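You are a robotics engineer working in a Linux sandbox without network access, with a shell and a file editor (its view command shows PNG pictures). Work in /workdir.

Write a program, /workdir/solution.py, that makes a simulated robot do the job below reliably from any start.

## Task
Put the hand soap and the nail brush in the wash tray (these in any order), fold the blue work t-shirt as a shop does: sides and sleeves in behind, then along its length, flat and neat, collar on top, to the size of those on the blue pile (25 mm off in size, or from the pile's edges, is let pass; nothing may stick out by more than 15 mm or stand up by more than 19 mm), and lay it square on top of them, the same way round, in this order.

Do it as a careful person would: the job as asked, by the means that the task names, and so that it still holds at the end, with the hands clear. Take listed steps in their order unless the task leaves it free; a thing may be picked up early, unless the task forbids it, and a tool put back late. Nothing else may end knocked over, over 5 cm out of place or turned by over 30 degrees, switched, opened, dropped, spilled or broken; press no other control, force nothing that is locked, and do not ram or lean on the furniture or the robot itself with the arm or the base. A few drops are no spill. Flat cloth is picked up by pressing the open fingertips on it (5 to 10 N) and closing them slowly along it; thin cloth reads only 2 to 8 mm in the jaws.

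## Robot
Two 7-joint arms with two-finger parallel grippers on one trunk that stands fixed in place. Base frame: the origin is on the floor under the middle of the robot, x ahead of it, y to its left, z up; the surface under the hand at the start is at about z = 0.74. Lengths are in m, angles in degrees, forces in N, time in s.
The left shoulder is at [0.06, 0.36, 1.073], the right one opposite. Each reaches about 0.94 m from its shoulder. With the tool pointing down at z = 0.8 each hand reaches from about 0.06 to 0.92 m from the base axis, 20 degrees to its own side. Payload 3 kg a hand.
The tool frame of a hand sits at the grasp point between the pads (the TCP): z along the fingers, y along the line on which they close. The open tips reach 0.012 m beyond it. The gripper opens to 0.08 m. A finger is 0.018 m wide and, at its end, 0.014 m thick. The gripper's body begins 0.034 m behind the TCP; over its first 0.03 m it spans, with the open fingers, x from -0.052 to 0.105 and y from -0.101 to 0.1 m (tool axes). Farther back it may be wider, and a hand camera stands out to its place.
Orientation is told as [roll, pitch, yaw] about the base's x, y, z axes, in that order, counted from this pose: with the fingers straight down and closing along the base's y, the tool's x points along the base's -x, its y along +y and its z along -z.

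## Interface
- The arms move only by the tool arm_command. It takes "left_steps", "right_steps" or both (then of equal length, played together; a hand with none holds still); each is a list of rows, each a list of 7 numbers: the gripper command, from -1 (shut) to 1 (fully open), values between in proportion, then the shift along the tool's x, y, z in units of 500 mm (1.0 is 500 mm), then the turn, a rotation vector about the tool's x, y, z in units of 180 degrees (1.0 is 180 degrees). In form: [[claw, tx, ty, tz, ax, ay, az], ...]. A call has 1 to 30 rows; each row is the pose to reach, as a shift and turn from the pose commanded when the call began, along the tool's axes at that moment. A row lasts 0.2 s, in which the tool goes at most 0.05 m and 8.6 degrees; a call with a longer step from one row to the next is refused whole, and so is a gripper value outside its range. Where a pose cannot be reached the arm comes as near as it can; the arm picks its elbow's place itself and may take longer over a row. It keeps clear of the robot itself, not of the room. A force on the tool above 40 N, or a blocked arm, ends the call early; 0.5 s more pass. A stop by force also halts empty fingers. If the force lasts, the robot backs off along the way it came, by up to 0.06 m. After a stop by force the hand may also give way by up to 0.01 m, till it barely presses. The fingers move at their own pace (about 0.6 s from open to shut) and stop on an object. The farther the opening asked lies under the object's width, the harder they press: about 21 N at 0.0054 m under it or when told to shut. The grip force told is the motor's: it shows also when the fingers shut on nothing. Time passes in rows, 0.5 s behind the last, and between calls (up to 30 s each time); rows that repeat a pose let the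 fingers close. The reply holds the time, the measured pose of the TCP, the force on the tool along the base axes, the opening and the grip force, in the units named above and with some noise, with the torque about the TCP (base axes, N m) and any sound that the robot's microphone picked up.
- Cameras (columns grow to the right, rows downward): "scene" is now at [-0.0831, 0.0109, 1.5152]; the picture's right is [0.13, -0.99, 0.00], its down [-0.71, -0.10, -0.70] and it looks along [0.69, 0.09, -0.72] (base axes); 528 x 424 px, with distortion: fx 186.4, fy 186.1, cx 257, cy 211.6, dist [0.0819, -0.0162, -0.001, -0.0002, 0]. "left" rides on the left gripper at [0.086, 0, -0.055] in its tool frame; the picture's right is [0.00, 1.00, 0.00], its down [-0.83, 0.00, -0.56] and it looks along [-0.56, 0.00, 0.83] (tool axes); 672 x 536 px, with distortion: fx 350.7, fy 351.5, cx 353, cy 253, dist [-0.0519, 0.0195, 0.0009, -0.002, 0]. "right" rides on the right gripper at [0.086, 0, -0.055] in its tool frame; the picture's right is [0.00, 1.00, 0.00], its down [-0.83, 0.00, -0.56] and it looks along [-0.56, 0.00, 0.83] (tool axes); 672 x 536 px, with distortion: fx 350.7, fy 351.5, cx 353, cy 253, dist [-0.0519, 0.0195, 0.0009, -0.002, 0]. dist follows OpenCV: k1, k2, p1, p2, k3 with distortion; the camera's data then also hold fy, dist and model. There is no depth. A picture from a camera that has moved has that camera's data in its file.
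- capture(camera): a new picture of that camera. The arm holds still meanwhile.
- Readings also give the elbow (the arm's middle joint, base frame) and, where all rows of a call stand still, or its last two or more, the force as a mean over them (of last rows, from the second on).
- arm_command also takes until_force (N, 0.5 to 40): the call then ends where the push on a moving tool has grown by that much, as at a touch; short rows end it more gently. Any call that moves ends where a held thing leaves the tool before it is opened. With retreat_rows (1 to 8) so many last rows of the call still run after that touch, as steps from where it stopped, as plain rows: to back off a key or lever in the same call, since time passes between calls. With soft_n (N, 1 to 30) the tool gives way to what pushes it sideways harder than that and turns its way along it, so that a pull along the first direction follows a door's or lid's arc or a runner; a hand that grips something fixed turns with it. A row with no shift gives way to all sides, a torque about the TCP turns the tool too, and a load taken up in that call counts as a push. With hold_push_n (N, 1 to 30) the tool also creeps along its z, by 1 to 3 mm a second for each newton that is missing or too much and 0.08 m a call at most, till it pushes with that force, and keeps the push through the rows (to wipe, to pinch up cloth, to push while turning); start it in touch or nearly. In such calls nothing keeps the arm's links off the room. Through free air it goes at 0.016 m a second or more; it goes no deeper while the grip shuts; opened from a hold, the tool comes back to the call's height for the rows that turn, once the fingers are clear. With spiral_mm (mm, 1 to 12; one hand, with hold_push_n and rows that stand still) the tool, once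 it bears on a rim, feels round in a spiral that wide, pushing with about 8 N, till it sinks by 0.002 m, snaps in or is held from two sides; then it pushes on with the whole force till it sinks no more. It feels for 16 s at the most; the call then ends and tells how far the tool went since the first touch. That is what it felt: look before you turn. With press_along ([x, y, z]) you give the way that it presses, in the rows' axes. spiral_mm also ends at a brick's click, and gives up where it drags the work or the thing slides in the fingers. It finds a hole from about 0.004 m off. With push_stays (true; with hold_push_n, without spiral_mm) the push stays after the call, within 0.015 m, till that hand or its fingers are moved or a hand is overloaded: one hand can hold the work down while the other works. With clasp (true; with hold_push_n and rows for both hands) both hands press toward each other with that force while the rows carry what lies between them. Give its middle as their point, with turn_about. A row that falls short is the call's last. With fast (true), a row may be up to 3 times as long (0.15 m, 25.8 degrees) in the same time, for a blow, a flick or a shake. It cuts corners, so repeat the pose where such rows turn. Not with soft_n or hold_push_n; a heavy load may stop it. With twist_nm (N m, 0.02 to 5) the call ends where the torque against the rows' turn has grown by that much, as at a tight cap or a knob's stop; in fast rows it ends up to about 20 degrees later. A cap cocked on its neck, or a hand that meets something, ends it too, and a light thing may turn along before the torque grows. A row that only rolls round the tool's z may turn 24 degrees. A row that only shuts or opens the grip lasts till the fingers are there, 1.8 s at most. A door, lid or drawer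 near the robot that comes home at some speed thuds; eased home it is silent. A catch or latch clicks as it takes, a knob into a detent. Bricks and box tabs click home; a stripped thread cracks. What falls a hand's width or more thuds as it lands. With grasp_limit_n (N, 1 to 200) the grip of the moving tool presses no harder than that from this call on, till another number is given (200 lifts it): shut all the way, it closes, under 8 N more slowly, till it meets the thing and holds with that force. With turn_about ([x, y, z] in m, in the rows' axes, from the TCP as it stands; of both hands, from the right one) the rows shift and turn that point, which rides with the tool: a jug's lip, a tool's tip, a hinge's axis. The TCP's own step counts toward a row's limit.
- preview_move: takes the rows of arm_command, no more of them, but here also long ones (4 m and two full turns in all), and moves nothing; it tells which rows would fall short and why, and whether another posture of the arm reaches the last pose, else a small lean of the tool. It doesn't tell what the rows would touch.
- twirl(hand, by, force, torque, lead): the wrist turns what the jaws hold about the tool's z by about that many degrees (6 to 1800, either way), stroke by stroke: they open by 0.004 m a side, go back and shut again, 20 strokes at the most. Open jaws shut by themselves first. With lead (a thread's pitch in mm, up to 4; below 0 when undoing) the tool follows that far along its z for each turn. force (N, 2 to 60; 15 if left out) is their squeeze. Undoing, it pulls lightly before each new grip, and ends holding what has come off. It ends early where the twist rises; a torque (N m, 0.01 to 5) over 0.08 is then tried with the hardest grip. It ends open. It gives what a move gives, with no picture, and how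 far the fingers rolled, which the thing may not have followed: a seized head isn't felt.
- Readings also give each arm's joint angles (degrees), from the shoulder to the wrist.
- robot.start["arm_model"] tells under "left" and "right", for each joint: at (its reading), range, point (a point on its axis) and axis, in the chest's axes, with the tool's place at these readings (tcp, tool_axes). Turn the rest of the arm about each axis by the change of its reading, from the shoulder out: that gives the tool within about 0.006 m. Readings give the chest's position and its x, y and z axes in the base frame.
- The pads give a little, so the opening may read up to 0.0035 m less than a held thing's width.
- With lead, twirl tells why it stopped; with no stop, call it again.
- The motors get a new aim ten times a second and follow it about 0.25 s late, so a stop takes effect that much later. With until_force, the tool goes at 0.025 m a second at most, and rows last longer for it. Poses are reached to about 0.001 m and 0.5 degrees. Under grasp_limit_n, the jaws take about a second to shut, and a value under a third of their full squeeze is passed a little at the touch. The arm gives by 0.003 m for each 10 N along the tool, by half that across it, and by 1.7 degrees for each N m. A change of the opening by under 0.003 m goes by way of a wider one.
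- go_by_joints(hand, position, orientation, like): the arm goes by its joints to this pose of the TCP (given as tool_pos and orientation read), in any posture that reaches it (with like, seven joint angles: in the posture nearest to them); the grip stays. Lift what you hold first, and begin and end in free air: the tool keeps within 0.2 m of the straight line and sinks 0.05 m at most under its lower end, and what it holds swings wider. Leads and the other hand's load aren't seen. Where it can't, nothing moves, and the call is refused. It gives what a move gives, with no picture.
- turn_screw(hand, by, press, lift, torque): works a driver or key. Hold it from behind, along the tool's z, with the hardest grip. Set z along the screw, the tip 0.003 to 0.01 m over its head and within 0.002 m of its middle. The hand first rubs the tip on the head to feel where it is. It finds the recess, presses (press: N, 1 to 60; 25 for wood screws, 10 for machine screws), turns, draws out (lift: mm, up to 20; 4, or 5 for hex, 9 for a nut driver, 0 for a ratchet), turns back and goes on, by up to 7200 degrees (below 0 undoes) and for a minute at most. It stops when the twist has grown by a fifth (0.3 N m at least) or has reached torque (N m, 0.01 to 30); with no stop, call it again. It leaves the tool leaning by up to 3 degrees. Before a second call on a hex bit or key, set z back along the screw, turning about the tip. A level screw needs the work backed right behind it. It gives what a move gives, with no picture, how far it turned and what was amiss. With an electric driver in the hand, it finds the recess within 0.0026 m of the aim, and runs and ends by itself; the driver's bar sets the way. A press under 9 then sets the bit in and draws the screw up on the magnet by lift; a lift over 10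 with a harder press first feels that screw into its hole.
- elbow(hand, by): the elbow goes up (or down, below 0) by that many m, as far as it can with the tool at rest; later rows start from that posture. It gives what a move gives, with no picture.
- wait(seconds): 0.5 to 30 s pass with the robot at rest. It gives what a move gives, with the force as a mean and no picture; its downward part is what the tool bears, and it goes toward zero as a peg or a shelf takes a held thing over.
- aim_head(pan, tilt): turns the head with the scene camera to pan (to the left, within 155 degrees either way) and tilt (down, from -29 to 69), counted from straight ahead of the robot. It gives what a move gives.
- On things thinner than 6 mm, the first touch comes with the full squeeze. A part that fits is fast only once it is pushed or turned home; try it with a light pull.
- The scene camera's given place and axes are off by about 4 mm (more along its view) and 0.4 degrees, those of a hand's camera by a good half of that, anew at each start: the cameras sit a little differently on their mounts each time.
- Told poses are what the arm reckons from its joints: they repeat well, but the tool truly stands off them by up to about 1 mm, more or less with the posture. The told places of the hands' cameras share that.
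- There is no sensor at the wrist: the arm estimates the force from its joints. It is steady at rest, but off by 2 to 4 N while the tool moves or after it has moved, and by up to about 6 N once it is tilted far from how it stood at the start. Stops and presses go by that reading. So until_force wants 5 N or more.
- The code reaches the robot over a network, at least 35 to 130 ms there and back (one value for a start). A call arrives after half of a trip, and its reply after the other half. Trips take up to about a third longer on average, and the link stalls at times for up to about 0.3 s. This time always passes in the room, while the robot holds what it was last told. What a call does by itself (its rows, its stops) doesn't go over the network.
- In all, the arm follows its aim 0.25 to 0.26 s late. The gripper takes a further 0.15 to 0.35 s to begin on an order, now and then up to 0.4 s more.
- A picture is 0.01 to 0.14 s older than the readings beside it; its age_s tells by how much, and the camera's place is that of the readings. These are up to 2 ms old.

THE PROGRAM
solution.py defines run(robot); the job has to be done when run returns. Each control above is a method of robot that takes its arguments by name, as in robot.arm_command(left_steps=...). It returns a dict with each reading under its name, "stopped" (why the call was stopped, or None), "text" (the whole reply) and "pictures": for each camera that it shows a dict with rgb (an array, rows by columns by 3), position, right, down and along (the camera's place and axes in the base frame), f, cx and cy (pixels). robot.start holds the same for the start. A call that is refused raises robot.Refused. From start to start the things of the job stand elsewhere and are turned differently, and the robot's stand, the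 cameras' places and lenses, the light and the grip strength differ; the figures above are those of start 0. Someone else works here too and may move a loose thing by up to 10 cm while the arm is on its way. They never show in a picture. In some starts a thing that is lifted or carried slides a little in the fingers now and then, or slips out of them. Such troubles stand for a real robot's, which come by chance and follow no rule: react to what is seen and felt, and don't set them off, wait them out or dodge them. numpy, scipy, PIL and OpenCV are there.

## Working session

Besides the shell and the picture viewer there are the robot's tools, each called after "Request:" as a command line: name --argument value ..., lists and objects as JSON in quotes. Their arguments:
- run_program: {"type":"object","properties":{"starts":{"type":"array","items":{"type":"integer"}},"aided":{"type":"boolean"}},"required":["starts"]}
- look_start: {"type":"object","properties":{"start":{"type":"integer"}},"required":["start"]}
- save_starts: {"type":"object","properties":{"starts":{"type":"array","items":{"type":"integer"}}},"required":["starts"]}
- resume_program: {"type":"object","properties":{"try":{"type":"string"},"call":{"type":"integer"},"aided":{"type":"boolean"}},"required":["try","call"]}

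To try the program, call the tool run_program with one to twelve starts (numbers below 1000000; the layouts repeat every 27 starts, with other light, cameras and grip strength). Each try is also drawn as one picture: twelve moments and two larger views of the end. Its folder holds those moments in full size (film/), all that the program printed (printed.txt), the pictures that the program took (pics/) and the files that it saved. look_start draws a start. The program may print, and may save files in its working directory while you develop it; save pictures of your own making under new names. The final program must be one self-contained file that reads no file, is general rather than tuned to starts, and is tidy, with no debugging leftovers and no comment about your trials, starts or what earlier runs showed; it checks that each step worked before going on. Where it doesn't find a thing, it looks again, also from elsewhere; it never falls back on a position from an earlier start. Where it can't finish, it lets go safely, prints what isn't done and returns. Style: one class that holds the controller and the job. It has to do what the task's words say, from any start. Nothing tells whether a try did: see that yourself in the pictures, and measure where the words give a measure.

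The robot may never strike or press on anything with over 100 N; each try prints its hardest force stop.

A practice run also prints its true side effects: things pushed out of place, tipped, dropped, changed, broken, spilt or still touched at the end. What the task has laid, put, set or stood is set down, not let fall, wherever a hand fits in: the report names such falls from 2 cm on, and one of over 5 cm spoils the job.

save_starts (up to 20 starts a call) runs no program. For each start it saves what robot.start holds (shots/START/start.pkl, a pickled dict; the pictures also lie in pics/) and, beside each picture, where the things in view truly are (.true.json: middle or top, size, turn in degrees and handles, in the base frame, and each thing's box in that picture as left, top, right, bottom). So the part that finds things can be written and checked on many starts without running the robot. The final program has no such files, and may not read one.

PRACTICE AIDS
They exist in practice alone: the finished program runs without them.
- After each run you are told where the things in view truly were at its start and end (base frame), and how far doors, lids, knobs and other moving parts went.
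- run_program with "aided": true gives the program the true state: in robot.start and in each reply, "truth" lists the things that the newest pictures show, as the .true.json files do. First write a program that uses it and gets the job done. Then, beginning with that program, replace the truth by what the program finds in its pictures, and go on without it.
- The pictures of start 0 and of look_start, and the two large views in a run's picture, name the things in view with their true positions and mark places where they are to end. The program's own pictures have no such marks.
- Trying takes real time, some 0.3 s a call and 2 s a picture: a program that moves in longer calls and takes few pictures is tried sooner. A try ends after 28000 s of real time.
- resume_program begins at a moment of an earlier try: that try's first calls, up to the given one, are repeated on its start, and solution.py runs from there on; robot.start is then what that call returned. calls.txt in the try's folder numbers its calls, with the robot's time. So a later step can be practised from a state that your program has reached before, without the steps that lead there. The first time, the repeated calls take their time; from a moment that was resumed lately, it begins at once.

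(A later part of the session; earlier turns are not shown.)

View /workdir/tmp/m.png

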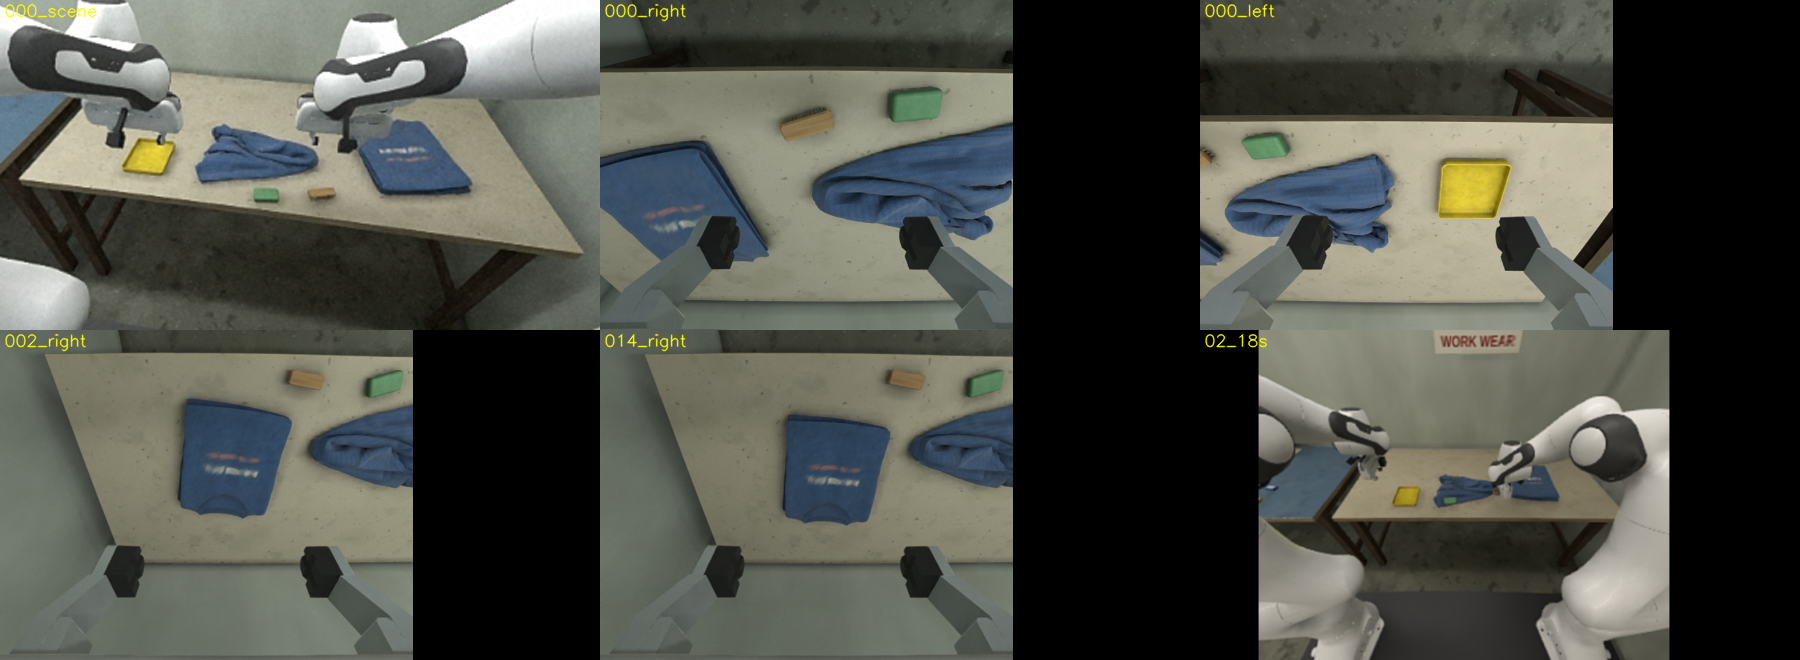

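```bash
cd /workdir; ls dev runs; cat dev/base.py
```

```text
dev:
base.py
e1.py
e2.py
e3.py
e4.py
e5.py
mk.sh
mont.py
ov.py
prep.py
vis.py
which.py

runs:
003_start1
004_start0
005_start0
006_start0
006_start1
006_start2
007_start0
007_start11
007_start17
007_start6
007_start8
007_start9
008_start11
009_start6
010_start6
import json, pickle, time
import cv2
import numpy as np
from scipy.spatial.transform import Rotation as Rot, Slerp

R0 = np.diag([-1.0, 1.0, -1.0])
HANDS = ("left", "right")
SHOULDER = {"left": np.array([0.06, 0.36, 1.073]), "right": np.array([0.06, -0.36, 1.073])}


def rpy(r=0, p=0, y=0):
    return Rot.from_euler("xyz", [r, p, y], degrees=True).as_matrix() @ R0


def to_rpy(R):
    return Rot.from_matrix(R @ R0.T).as_euler("xyz", degrees=True)


def down(yaw=0, lean=0, toward=0):
    """fingers down, turned by yaw, tips leaning by lean toward the azimuth toward"""
    a = np.radians(toward)
    axis = np.array([np.sin(a), -np.cos(a), 0.0])
    return Rot.from_rotvec(axis * np.radians(lean)).as_matrix() @ rpy(0, 0, yaw)


def V(*a):
    return np.array(a, float)


class Bot:
    def __init__(self, robot):
        self.r = robot
        self.s = robot.start
        if "clock" not in self.s:
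            self.s = robot.wait(seconds=0.5)
        self.cmd = {h: self.pose(h) for h in HANDS}
        self.claw = {h: (1.0 if self.s[h + "_opening"] > 0.07 else -1.0 if self.s[h + "_opening"] < 0.02 else self.s[h + "_opening"] / 0.04 - 1) for h in HANDS}
        self.n = 0
        self.t0 = time.time()
        self.log = []

    def pose(self, h):
        return np.array(self.s[h + "_tool_pos"], float), rpy(*self.s[h + "_orientation"])

    def note(self, *a):
        with open("log.txt", "a") as f:
            print(*a, file=f)

    def say(self, tag=""):
        s = self.s
        self.note(f"[{tag}] t={s['clock']:.1f} real={time.time()-self.t0:.0f} stop={str(s['stopped'])[:60]}")
        for h in HANDS:
            self.note("   ", h[0], s[h + "_tool_pos"], s[h + "_orientation"], "F", s[h + "_force"], "op", s[h + "_opening"])

    def shirt(self, s=None):
        s = s or self.s
        t = s.get("truth")
        if t is None:
            return None
        things = t["things"] if isinstance(t, dict) else t
        for x in things:
            if x.get("name") == "blue work t-shirt":
                return x

    def snap(self, cam, tag=""):
        s = self.r.capture(camera=cam)
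        p = s["pictures"][cam]
        sh = self.shirt(s)
        if sh and tag:
            self.note("snap", cam, tag, {k: sh[k] for k in sh if k in ("own_corners", "neck", "top_z", "corners")})
        return p

    def play(self, paths, **kw):
        """paths: hand -> list of (pos, R, claw)"""
        n = max(len(p) for p in paths.values())
        for i in range(0, n, 30):
            args = {}
            for h, path in paths.items():
                path = list(path) + [path[-1]] * (n - len(path))
                p0, Rc = self.cmd[h]
                args[h + "_steps"] = [[float(c), *(Rc.T @ (p - p0) / 0.5), *(Rot.from_matrix(Rc.T @ R).as_rotvec() / np.pi)] for p, R, c in path[i:i + 30]]
                last = path[i:i + 30][-1]
                self.cmd[h] = (last[0], last[1])
                self.claw[h] = last[2]
            self.s = self.r.arm_command(**{k: np.array(v).tolist() for k, v in args.items()}, **kw)
            bad = self.s["stopped"] is not None
            for h in paths:
                p, R = self.pose(h)
                if bad or kw.get("hold_push_n") or np.linalg.norm(p - self.cmd[h][0]) > 0.006 or Rot.from_matrix(R.T @ self.cmd[h][1]).magnitude() > 0.04:
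                    if not bad and not kw:
                        self.note("   !! short", h, np.round(p - self.cmd[h][0], 3), round(np.degrees(Rot.from_matrix(R.T @ self.cmd[h][1]).magnitude()), 1), self.s["text"][:200].split("clock")[0])
                    self.cmd[h] = (p, R)
            if bad:
                break
        return self.s

    def move(self, left=None, right=None, step=0.04, turn=8.0, **kw):
        """each: list of waypoints (pos, R, claw); None entries keep the last value"""
        W = {h: ([w] if isinstance(w, tuple) else w) for h, w in (("left", left), ("right", right)) if w is not None}
        m = max(len(w) for w in W.values())
        cur = {h: (*self.cmd[h], self.claw[h]) for h in W}
        paths = {h: [] for h in W}
        for k in range(m):
            nxt = {}
            n = 1
            for h, w in W.items():
                t = tuple(w[min(k, len(w) - 1)]) + (None, None)
                p = cur[h][0] if t[0] is None else np.array(t[0], float)
                R = cur[h][1] if t[1] is None else t[1]
                c = cur[h][2] if t[2] is None else t[2]
                nxt[h] = (p, R, c)
                n = max(n, int(np.ceil(np.linalg.norm(p - cur[h][0]) / step)), int(np.ceil(np.degrees(Rot.from_matrix(cur[h][1].T @ R).magnitude()) / turn)))
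            for h in W:
                rv = Rot.from_matrix(cur[h][1].T @ nxt[h][1]).as_rotvec()
                for i in range(1, n + 1):
                    u = i / n
                    paths[h].append((cur[h][0] * (1 - u) + nxt[h][0] * u, cur[h][1] @ Rot.from_rotvec(rv * u).as_matrix(), nxt[h][2]))
            cur = nxt
        return self.play(paths, **kw)

    def glide(self, left=None, right=None, speed=0.2, turn=40.0, hold=0, **kw):
        """like move, but at one eased pace along all the waypoints"""
        W = {h: ([w] if isinstance(w, tuple) else w) for h, w in (("left", left), ("right", right)) if w is not None}
        m = max(len(w) for w in W.values())
        K = {h: [(*self.cmd[h], self.claw[h])] for h in W}
        T = [0.0]
        for k in range(m):
            dt = 1e-3
            for h, w in W.items():
                t = tuple(w[min(k, len(w) - 1)]) + (None, None)
                c = K[h][-1]
                n = (c[0] if t[0] is None else np.array(t[0], float), c[1] if t[1] is None else t[1], c[2] if t[2] is None else t[2])
                dt = max(dt, np.linalg.norm(n[0] - c[0]) / speed, np.degrees(Rot.from_matrix(c[1].T @ n[1]).magnitude()) / turn)
                K[h].append(n)
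            T.append(T[-1] + dt)
        ramp = min(0.6, T[-1])
        n = int(np.ceil((T[-1] + ramp) / 0.2))
        v = np.minimum(1, np.minimum(np.arange(n) + 0.5, np.arange(n)[::-1] + 0.5) * 0.2 / ramp)
        U = np.cumsum(v) / v.sum() * T[-1]
        paths = {h: [] for h in W}
        for u in U:
            k = min(m, max(1, int(np.searchsorted(T, u))))
            f = (u - T[k - 1]) / (T[k] - T[k - 1])
            for h in W:
                a, b = K[h][k - 1], K[h][k]
                paths[h].append((a[0] * (1 - f) + b[0] * f, a[1] @ Rot.from_rotvec(Rot.from_matrix(a[1].T @ b[1]).as_rotvec() * f).as_matrix(), b[2]))
        return self.play({h: p + p[-1:] * hold for h, p in paths.items()}, **kw)

    def pinch2(self, hands, push=7, rows=5):
        paths = {}
        for h in hands:
            p, R = self.cmd[h]
            c0 = self.claw[h]
            paths[h] = [(p, R, c0)] + [(p, R, c0 + (-1 - c0) * (i + 1) / rows) for i in range(rows)] + [(p, R, -1)]
        self.play(paths, hold_push_n=push)
        self.say("pinch2")

    def both(self, *keys):
        for cam in HANDS:
            self.snap(cam, "x" if cam == "left" else "")

    def go(self, h, *w, **kw):
        return self.move(**{h: list(w)}, **kw)

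    def sync(self, s):
        self.s = s
        self.cmd = {h: self.pose(h) for h in HANDS}

    def pinch(self, h, push=7, rows=8):
        p, R = self.cmd[h]
        c0 = self.claw[h]
        self.play({h: [(p, R, c0)] * 2 + [(p, R, c0 + (-1 - c0) * (i + 1) / rows) for i in range(rows)] + [(p, R, -1)] * 2}, hold_push_n=push)

    def grab(self, h, p, R, claw=1.0, push=7, above=0.05, rows=6, other=None):
        """come down on cloth at p (z = top of the cloth) and pinch it"""
        p = np.array(p, float)
        self.move(**{h: [(p + V(0, 0, above + 0.012), R, claw), (p + V(0, 0, 0.016), R, claw)]}, **(other or {}))
        self.pinch(h, push, rows)
        self.say("pinched " + h)


def slack(h, p, R):
    d = SHOULDER[h] - (np.array(p) - 0.207 * R[:, 2])
    a = d @ R[:, 2]
    return 0.7194 - np.hypot(a, np.sqrt(d @ d - a * a) - 0.088)


def azim(h, p):
    d = np.array(p) - SHOULDER[h]
    return np.degrees(np.arctan2(d[1], d[0]))


def fit(h, p, yaw=0, margin=0.012, least=0):
    """the least lean that reaches p"""
    for lean in range(least, 90):
        R = down(yaw, lean, azim(h, p))
        if slack(h, p, R) > margin:
            return R
    best = max(range(least, 110), key=lambda l: slack(h, p, down(yaw, l, azim(h, p))))
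    return down(yaw, best, azim(h, p))
```

```bash
cd /workdir; cat dev/prep.py dev/e4.py dev/e5.py dev/vis.py dev/ov.py dev/mont.py dev/mk.sh dev/which.py
```

```text
def thing(s, name):
    t = s["truth"]; t = t["things"] if isinstance(t, dict) else t
    return [x for x in t if x["name"] == name and "centre" in x][0]


def clear_table(b):
    s0 = b.r.start
    tray = V(*thing(s0, "wash tray")["centre"])
    def pick(h, p, yaw):
        b.go(h, (V(p[0], p[1], 0.86), down(yaw), 1), (V(p[0], p[1], 0.756), down(yaw), 1), (None, None, -1), (None, None, -1), (None, None, -1), (None, None, -1), (V(p[0], p[1], 0.87), None), step=0.05)
    def put(h, p, yaw, z):
        b.go(h, (V(p[0], p[1], 0.87), down(yaw)), (V(p[0], p[1], z + 0.01), down(yaw)), (V(p[0], p[1], z), down(yaw)), (None, None, 0.5), (None, None, 0.5), (None, None, 0.5), (V(p[0], p[1], 0.9), None), step=0.05)
    for name, dx in (("hand soap", 0.032), ("nail brush", -0.04)):
        o = thing(s0, name); p = V(*o["centre"]); yaw = o["yaw"]
        if slack("left", p, down(yaw)) < 0.01:
            b.go("left", (V(0.6, 0.4, 1.0), None), step=0.05)
            pick("right", p, yaw + 180); p = V(0.585, -0.05, 0); yaw = -90
            put("right", p, 90, 0.757)
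        b.go("right", (V(0.55, -0.5, 1.05), down(0)), step=0.05)
        pick("left", p, yaw); put("left", tray + V(dx, 0, 0), -90, 0.761)
    r = tray + V(0, 0.067, 0); r[2] = 0.76
    b.go("left", (r + V(0, 0, 0.1), down(0), 0), (r, None), (None, None, -1), (None, None, -1), (None, None, -1), (r + V(0, 0.22, 0.001), None), (None, None, 0), (None, None, 0), (r + V(0, 0.22, 0.15), None), step=0.04)
    b.say("cleared")


def take_side(b):
    b.move(left=(V(0.7, 0.33, 0.92), down(0)), right=(V(0.78, -0.02, 0.88), down(27, 13, 27), 0.3), step=0.05)
    b.grab("right", V(0.808, 0.004, 0.772), down(27, 15, 27), claw=0.3, push=5)
    b.move(right=[(V(0.78, -0.08, 0.88), None), (V(0.75, -0.2, 0.92), down(0, 0))], left=(V(0.75, 0.2, 0.85), None, 0.4), step=0.05)
    c = V(*b.shirt(b.r.capture(camera="left"))["own_corners"][0]); print(c)
    b.grab("left", V(c[0] + 0.008, c[1] - 0.016, 0.745), down(0), claw=0.4)
    b.move(left=[(V(0.7, 0.25, 1.0), down(0)), (V(0.55, 0.36, 1.3), down(0, 20))], right=[(V(0.7, -0.15, 1.1), down(0)), (V(0.55, -0.16, 1.415), down(0, 30))], step=0.05)
    b.say("up")
    b.snap("scene")

def drag(b, d, end, yl=0.36, span=0.535, shift=0.0):
    yr = yl - np.sqrt(span ** 2 - d ** 2)
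    b.move(left=(V(0.46, yl - shift, 0.98), down(0)), right=(V(0.46, yr - shift, 0.98 + d), down(0)), step=0.05)
    b.snap("scene")
    L, R = [], []
    for s, a, u in ((0.25, 70, 0.9), (0.25, 45, 0.7), (0.26, 25, 0.5), (0.29, 10, 0.3), (end - 0.53, 3, 0)):
        e = V(np.cos(np.radians(a)), 0, np.sin(np.radians(a)))
        pl = V(0.53, yl - shift * u, 0.748) + s * e; pr = V(0.53, yr - shift * u, 0.748) + (s + d) * e
        L.append((pl, fit("left", pl, 0))); R.append((pr, fit("right", pr, 0)))
    b.move(left=L, right=R, step=0.05)
    b.say("laid")
    pl, pr = b.cmd["left"][0], b.cmd["right"][0]
    b.move(left=[(None, None, 0.0)] * 3 + [(pl + V(0, 0.04, 0.0), None), (pl + V(-0.02, 0.04, 0.1), None), (V(0.55, 0.3, 1.25), down(0), 1)], right=[(None, None, 0.0)] * 3 + [(pr + V(0, -0.04, 0.0), None), (pr + V(-0.02, -0.04, 0.1), None), (V(0.55, -0.1, 1.25), down(0), 1)], step=0.05)
    b.snap("left", "x"); b.snap("right"); b.say("end")


def run(robot):
    b = Bot(robot)
    b.note(time.time())
    if b.s["clock"] > 74: drag(b, -0.06, 0.895)
    else: drag(b, 0.02, 0.87, shift=0.16)

def run(robot):
    b = Bot(robot)
    b.note(time.time())
    pl, pr = V(0.775, 0.35, 0.76), V(0.717, -0.187, 0.76)
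    up = V(0, 0, 0.06)
    b.move(left=[(pl + up, down(-96), 0.1), (pl, None)], right=[(pr + up, down(84), 0.1), (pr, None)], step=0.05)
    b.say("down")
    b.pinch2(HANDS)
    b.both()
    yl, yr = 0.362, -0.188
    def at(x, h):
        l, r = V(x, yl, 0.752 + h), V(x, yr, 0.752 + h)
        return (l, fit("left", l, -90)), (r, fit("right", r, 90))
    def via(*w, **kw):
        P = [at(*k) for k in w]
        b.glide(left=[p[0] for p in P], right=[p[1] for p in P], **kw)
    via((0.73, 0.2), (0.76, 0.52), hold=2)
    b.say("hang"); b.snap("scene"); b.both()
    via((0.66, 0.39), (0.52, 0.275), speed=0.15)
    b.say("back"); b.both()
    via((0.585, 0.26), (0.845, 0.008), speed=0.15)
    b.say("laid"); b.snap("scene"); b.both()
    pl, pr = b.cmd["left"][0], b.cmd["right"][0]
    b.move(left=[(None, None, -0.2)] * 3 + [(pl + V(0.01, 0.04, 0.01), None), (pl + V(-0.02, 0.04, 0.1), None), (V(0.55, 0.3, 1.2), down(0), 1)], right=[(None, None, -0.2)] * 3 + [(pr + V(0.01, -0.04, 0.01), None), (pr + V(-0.02, -0.04, 0.1), None), (V(0.55, -0.1, 1.2), down(0), 1)], step=0.05)
    b.both(); b.say("end")
import json,cv2,numpy as np,sys
def load(f):
    c=json.load(open(f[:-4]+'.json'))
    c={k:(np.array(v) if isinstance(v,list) else v) for k,v in c.items()}
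    c['rgb']=cv2.imread(f)[:,:,::-1].copy()
    return c
def project(c,P):
    d=np.asarray(P,float)-c['position']
    z=d@c['along']; x=d@c['right']/z; y=d@c['down']/z
    k1,k2,p1,p2,k3=c['dist']; r=x*x+y*y
    rr=np.minimum(r,4)
    g=1+k1*rr+k2*rr*rr+k3*rr**3
    u=c['f']*(x*g+2*p1*x*y+p2*(r+2*x*x))+c['cx']; v=c['fy']*(y*g+p1*(r+2*y*y)+2*p2*x*y)+c['cy']
    bad=(z<0.01)|(r>4)
    return np.stack([np.where(bad,-1e4,u),np.where(bad,-1e4,v)],-1)
def ray(c,uv):
    K=np.array([[c['f'],0,c['cx']],[0,c['fy'],c['cy']],[0,0,1]])
    n=cv2.undistortPoints(np.array(uv,float).reshape(-1,1,2),K,np.array(c['dist'],float)).reshape(-1,2)
    return n[:,:1]*c['right']+n[:,1:]*c['down']+c['along']
def onz(c,uv,z):
    d=ray(c,uv); return c['position']+d*((z-c['position'][2])/d[:,2])[:,None]
def ortho(c,z=0.745,x=(0.4,1.3),y=(-0.8,0.6),res=0.002,grid=True,gain=1.0):
    X,Y=np.meshgrid(np.arange(x[1],x[0],-res),np.arange(y[1],y[0],-res),indexing='ij')
    uv=project(c,np.stack([X,Y,np.full_like(X,z)],-1)).astype(np.float32)
    im=cv2.remap(c['rgb'],uv[...,0],uv[...,1],cv2.INTER_CUBIC)
    im=np.clip(im*float(gain),0,255).astype(np.uint8)
    if grid:
        for gx in np.arange(np.ceil(x[0]*10)/10,x[1],0.1):
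            for gy in np.arange(np.ceil(y[0]*10)/10,y[1],0.1):
                cv2.drawMarker(im,(int(round((y[1]-gy)/res)),int(round((x[1]-gx)/res))),(255,255,255),cv2.MARKER_CROSS,5)
            cv2.putText(im,f'{gx:.1f}',(0,int((x[1]-gx)/res)+4),0,0.4,(255,0,0))
        for gy in np.arange(np.ceil(y[0]*10)/10,y[1],0.1):
            cv2.putText(im,f'{gy:.1f}',(int((y[1]-gy)/res)-12,im.shape[0]-3),0,0.4,(255,0,0))
    return im
def save(f,im): cv2.imwrite(f,im[:,:,::-1])
# ov.py out res x0 x1 y0 y1 z cols files...   top views
import sys; sys.path.insert(0,'/workdir/dev')
from vis import *
out=sys.argv[1]; res,x0,x1,y0,y1,z=map(float,sys.argv[2:8]); cols=int(sys.argv[8])
ims=[]
for f in sys.argv[9:]:
    c=load(f); g=150/np.percentile(c['rgb'].max(2),75)
    im=ortho(c,z,(x0,x1),(y0,y1),res,gain=g*1.35)
    cv2.putText(im,f.replace('runs/','').replace('/pics','')[:-4],(30,14),0,0.45,(0,0,0),1,cv2.LINE_AA); ims.append(im)
while len(ims)%cols: ims.append(np.zeros_like(ims[0]))
save(out,np.vstack([np.hstack(ims[i:i+cols]) for i in range(0,len(ims),cols)]))
import sys,cv2,numpy as np,os
# usage: mont.py out cols height files...
out,cols,H=sys.argv[1],int(sys.argv[2]),int(sys.argv[3])
ims=[]
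for f in sys.argv[4:]:
    crop=None
    if ':' in f:
        f,c=f.split(':'); crop=[int(v) for v in c.split(',')]
    im=cv2.imread(f)
    if crop: im=im[crop[1]:crop[3],crop[0]:crop[2]]
    im=cv2.resize(im,(int(im.shape[1]*H/im.shape[0]),H),interpolation=cv2.INTER_AREA if H<im.shape[0] else cv2.INTER_CUBIC)
    cv2.putText(im,os.path.basename(f)[:-4],(4,16),0,0.55,(0,255,255),1,cv2.LINE_AA)
    ims.append(im)
W=max(i.shape[1] for i in ims)
ims=[np.pad(i,((0,0),(0,W-i.shape[1]),(0,0))) for i in ims]
while len(ims)%cols: ims.append(np.zeros_like(ims[0]))
cv2.imwrite(out,np.vstack([np.hstack(ims[i:i+cols]) for i in range(0,len(ims),cols)]))
#!/bin/bash
cat /workdir/dev/base.py "$@" > /workdir/solution.py

STARTS = {0: (0.465, 0.245, 0.623, -0.306), 1: (0.617, 0.253, 0.526, -0.303), 2: (0.602, 0.261, 0.539, -0.216), 3: (0.509, 0.238, 0.496, -0.217), 4: (0.501, 0.215, 0.485, -0.294), 5: (0.525, 0.171, 0.517, -0.202), 6: (0.585, 0.184, 0.524, -0.249), 7: (0.644, 0.163, 0.517, -0.297), 8: (0.617, 0.261, 0.612, -0.336), 9: (0.584, 0.246, 0.571, -0.321), 10: (0.645, 0.228, 0.53, -0.285), 11: (0.515, 0.227, 0.539, -0.201), 12: (0.663, 0.223, 0.572, -0.331), 13: (0.556, 0.23, 0.575, -0.241), 14: (0.632, 0.224, 0.519, -0.265), 15: (0.578, 0.223, 0.549, -0.257), 16: (0.495, 0.183, 0.521, -0.292), 17: (0.608, 0.248, 0.587, -0.257), 18: (0.558, 0.245, 0.485, -0.273), 19: (0.585, 0.263, 0.535, -0.336), 20: (0.627, 0.207, 0.551, -0.277), 21: (0.512, 0.206, 0.576, -0.302), 22: (0.621, 0.187, 0.557, -0.347), 23: (0.526, 0.205, 0.606, -0.262), 24: (0.593, 0.173, 0.512, -0.259), 25: (0.45, 0.311, 0.549, -0.131), 26: (0.652, 0.185, 0.567, -0.202), 27: (0.638, 0.283, 0.506, -0.253), 28: (0.526, 0.168, 0.618, -0.226)}
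def which(robot):
    v = np.array(list(robot.start['left_tool_pos'][:2]) + list(robot.start['right_tool_pos'][:2]))
    return min(STARTS, key=lambda s: np.abs(np.array(STARTS[s]) - v).sum())
```

View /workdir/start0/pics/000_scene.png

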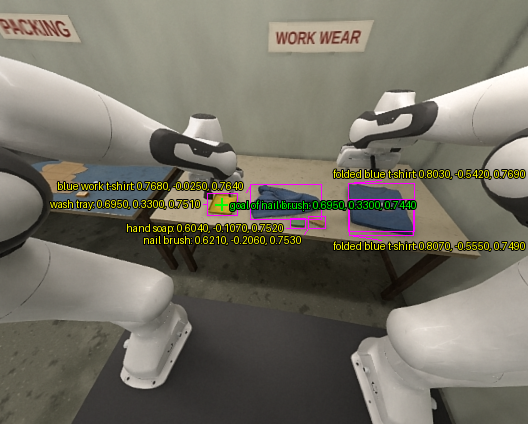

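```bash
cd /workdir; ls runs/010_start6/pics runs/009_start6/pics runs/010_start6 runs/010_start6/film; cat runs/010_start6/log.txt; cat shots/0/pics/000_scene.true.json
```

```text
runs/009_start6/pics:
030_scene.json
030_scene.png
034_left.json
034_left.png
035_right.json
035_right.png

runs/010_start6:
calls.txt
film
film.png
log.txt
pics
printed.txt
solution.py

runs/010_start6/film:
00_68s.png
01_74s.png
02_74s.png
03_82s.png
04_94s.png
05_99s.png
06_99s.png
07_107s.png
08_108s.png
09_114s.png
10_114s.png
11_114s.png

runs/010_start6/pics:
038_left.json
038_left.png
039_right.json
039_right.png
041_scene.json
041_scene.png
042_left.json
042_left.png
043_right.json
043_right.png
045_left.json
045_left.png
046_right.json
046_right.png
049_scene.json
049_scene.png
050_left.json
050_left.png
051_right.json
051_right.png
054_left.json
054_left.png
055_right.json
055_right.png
1798031518.8309228
[down] t=86.1 real=9 stop=None
    l [0.7765, 0.3492, 0.7615] [0.1, 0.2, -96.1] F [0.4, 0.8, -0.8] op 0.0436
    r [0.7164, -0.1854, 0.76] [0.0, 0.1, 83.9] F [1.7, -0.9, 1.5] op 0.0436
[pinch2] t=94.1 real=123 stop=None
    l [0.7779, 0.3488, 0.7542] [0.5, 0.3, -96.1] F [-0.8, 1.5, 6.8] op 0.002
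    r [0.7164, -0.1846, 0.7567] [-0.1, -0.2, 83.9] F [0.9, -0.6, 7.1] op 0.004
snap left x {'corners': [[0.888, -0.186, 0.744], [0.885, 0.369, 0.742], [0.518, 0.403, 0.673], [0.52, -0.243, 0.694]], 'top_z': 0.77, 'own_corners': [[0.874, 0.368, 0.744], [0.535, 0.399, 0.655], [0.517, -0.041, 0.45], [0.869, -0.186, 0.755]], 'neck': [0.562, -0.23, 0.743]}
   !! short left [ 0.001  0.003 -0.007] 0.5 
[hang] t=98.9 real=192 stop=None
    l [0.7608, 0.3646, 1.2652] [6.8, -0.4, -90.1] F [0.7, 0.2, -2.0] op 0.002
    r [0.7609, -0.1891, 1.268] [-11.3, -2.7, 90.2] F [2.0, -1.4, -0.6] op 0.004
snap left x {'corners': [[0.766, 0.384, 1.239], [0.75, 0.39, 1.249], [0.767, -0.275, 1.031], [0.767, -0.275, 1.031]], 'top_z': 1.273, 'own_corners': [[0.764, 0.365, 1.142], [0.784, 0.301, 0.902], [0.745, -0.113, 0.756], [0.812, -0.166, 1.094]], 'neck': [0.757, -0.254, 1.107]}
[back] t=102.9 real=247 stop=None
    l [0.5203, 0.3622, 1.0279] [0.2, 0.1, -90.0] F [0.3, -0.1, -1.3] op 0.002
    r [0.5209, -0.1893, 1.0237] [0.0, -0.2, 90.2] F [1.1, -1.0, 2.1] op 0.004
snap left x {'corners': [[0.786, 0.271, 0.742], [0.512, 0.391, 1.013], [0.508, -0.273, 0.785], [0.721, -0.135, 0.744]], 'top_z': 1.028, 'own_corners': [[0.542, 0.369, 0.906], [0.673, 0.314, 0.742], [0.739, -0.106, 0.743], [0.579, -0.171, 0.849]], 'neck': [0.505, -0.254, 0.863]}
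[laid] t=107.4 real=309 stop=None
    l [0.844, 0.3634, 0.7607] [0.1, 0.1, -90.1] F [-0.6, 0.0, -1.9] op 0.002
    r [0.8448, -0.1876, 0.7605] [-5.0, -1.2, 90.2] F [-0.9, -0.4, 9.6] op 0.004
snap left x {'corners': [[0.863, -0.199, 0.747], [0.843, 0.397, 0.749], [0.602, 0.363, 0.751], [0.589, -0.251, 0.746]], 'top_z': 0.783, 'own_corners': [[0.735, 0.375, 0.742], [0.686, 0.315, 0.742], [0.739, -0.105, 0.741], [0.721, -0.167, 0.741]], 'neck': [0.701, -0.256, 0.743]}
snap left x {'corners': [[0.848, -0.233, 0.758], [0.859, 0.372, 0.758], [0.612, 0.358, 0.753], [0.612, -0.282, 0.742]], 'top_z': 0.781, 'own_corners': [[0.745, 0.361, 0.742], [0.691, 0.306, 0.742], [0.741, -0.108, 0.744], [0.716, -0.178, 0.741]], 'neck': [0.688, -0.268, 0.742]}
[end] t=114.0 real=353 stop=None
    l [0.5501, 0.2999, 1.2001] [0.3, 0.0, 0.2] F [0.3, -0.1, -1.1] op 0.0796
    r [0.5501, -0.1009, 1.1969] [-0.2, 0.1, 0.0] F [-0.9, -1.1, 0.9] op 0.0796
{"time_s": 0.0, "things": [{"name": "hand soap", "centre": [0.604, -0.107, 0.752], "size": [0.075, 0.046, 0.024], "yaw": -89.0, "tilt": 0, "foot_top_z": [0.74, 0.764], "box": [290, 218, 305, 228]}, {"name": "wash tray", "top": [0.695, 0.33, 0.744], "size": [0.134, 0.154], "yaw": -90.0}, {"name": "nail brush", "centre": [0.621, -0.206, 0.753], "size": [0.084, 0.032, 0.026], "yaw": -115.0, "tilt": 0, "foot_top_z": [0.74, 0.766], "box": [308, 216, 325, 228]}, {"name": "blue work t-shirt", "centre": [0.768, -0.025, 0.764], "corners": [[0.797, -0.212, 0.749], [0.835, 0.141, 0.783], [0.605, 0.129, 0.742], [0.745, -0.239, 0.753]], "top_z": 0.812, "own_corners": [[0.737, 0.151, 0.75], [0.764, 0.064, 0.741], [0.823, 0.102, 0.741], [0.798, 0.022, 0.784]], "lies_open": 0.22, "neck": [0.762, 0.011, 0.776], "box": [250, 184, 321, 219]}, {"name": "wash tray", "centre":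 [0.695, 0.33, 0.751], "size": [0.14, 0.16, 0.022], "yaw": -90.0, "tilt": 0, "foot_top_z": [0.74, 0.762], "box": [207, 193, 237, 215]}, {"name": "folded blue t-shirt", "centre": [0.803, -0.542, 0.769], "size": [0.286, 0.372, 0.02], "yaw": -97.0, "tilt": 0, "foot_top_z": [0.76, 0.779], "box": [348, 183, 414, 231]}, {"name": "folded blue t-shirt", "centre": [0.807, -0.555, 0.749], "size": [0.286, 0.372, 0.02], "yaw": -99.0, "tilt": 0, "foot_top_z": [0.736, 0.762], "box": [349, 199, 413, 235]}]}
```

```bash
cd /workdir; python dev/ov.py /tmp/a.png 0.0015 0.45 1.1 -0.75 0.55 0.745 1 runs/009_start6/pics/034_left.png runs/010_start6/pics/054_left.png; python dev/ov.py /tmp/b.png 0.0015 0.45 1.1 -0.75 0.55 0.745 1 runs/009_start6/pics/035_right.png runs/010_start6/pics/055_right.png; python dev/mont.py /tmp/c.png 2 860 /tmp/a.png /tmp/b.png
```

```text
(no output)
```

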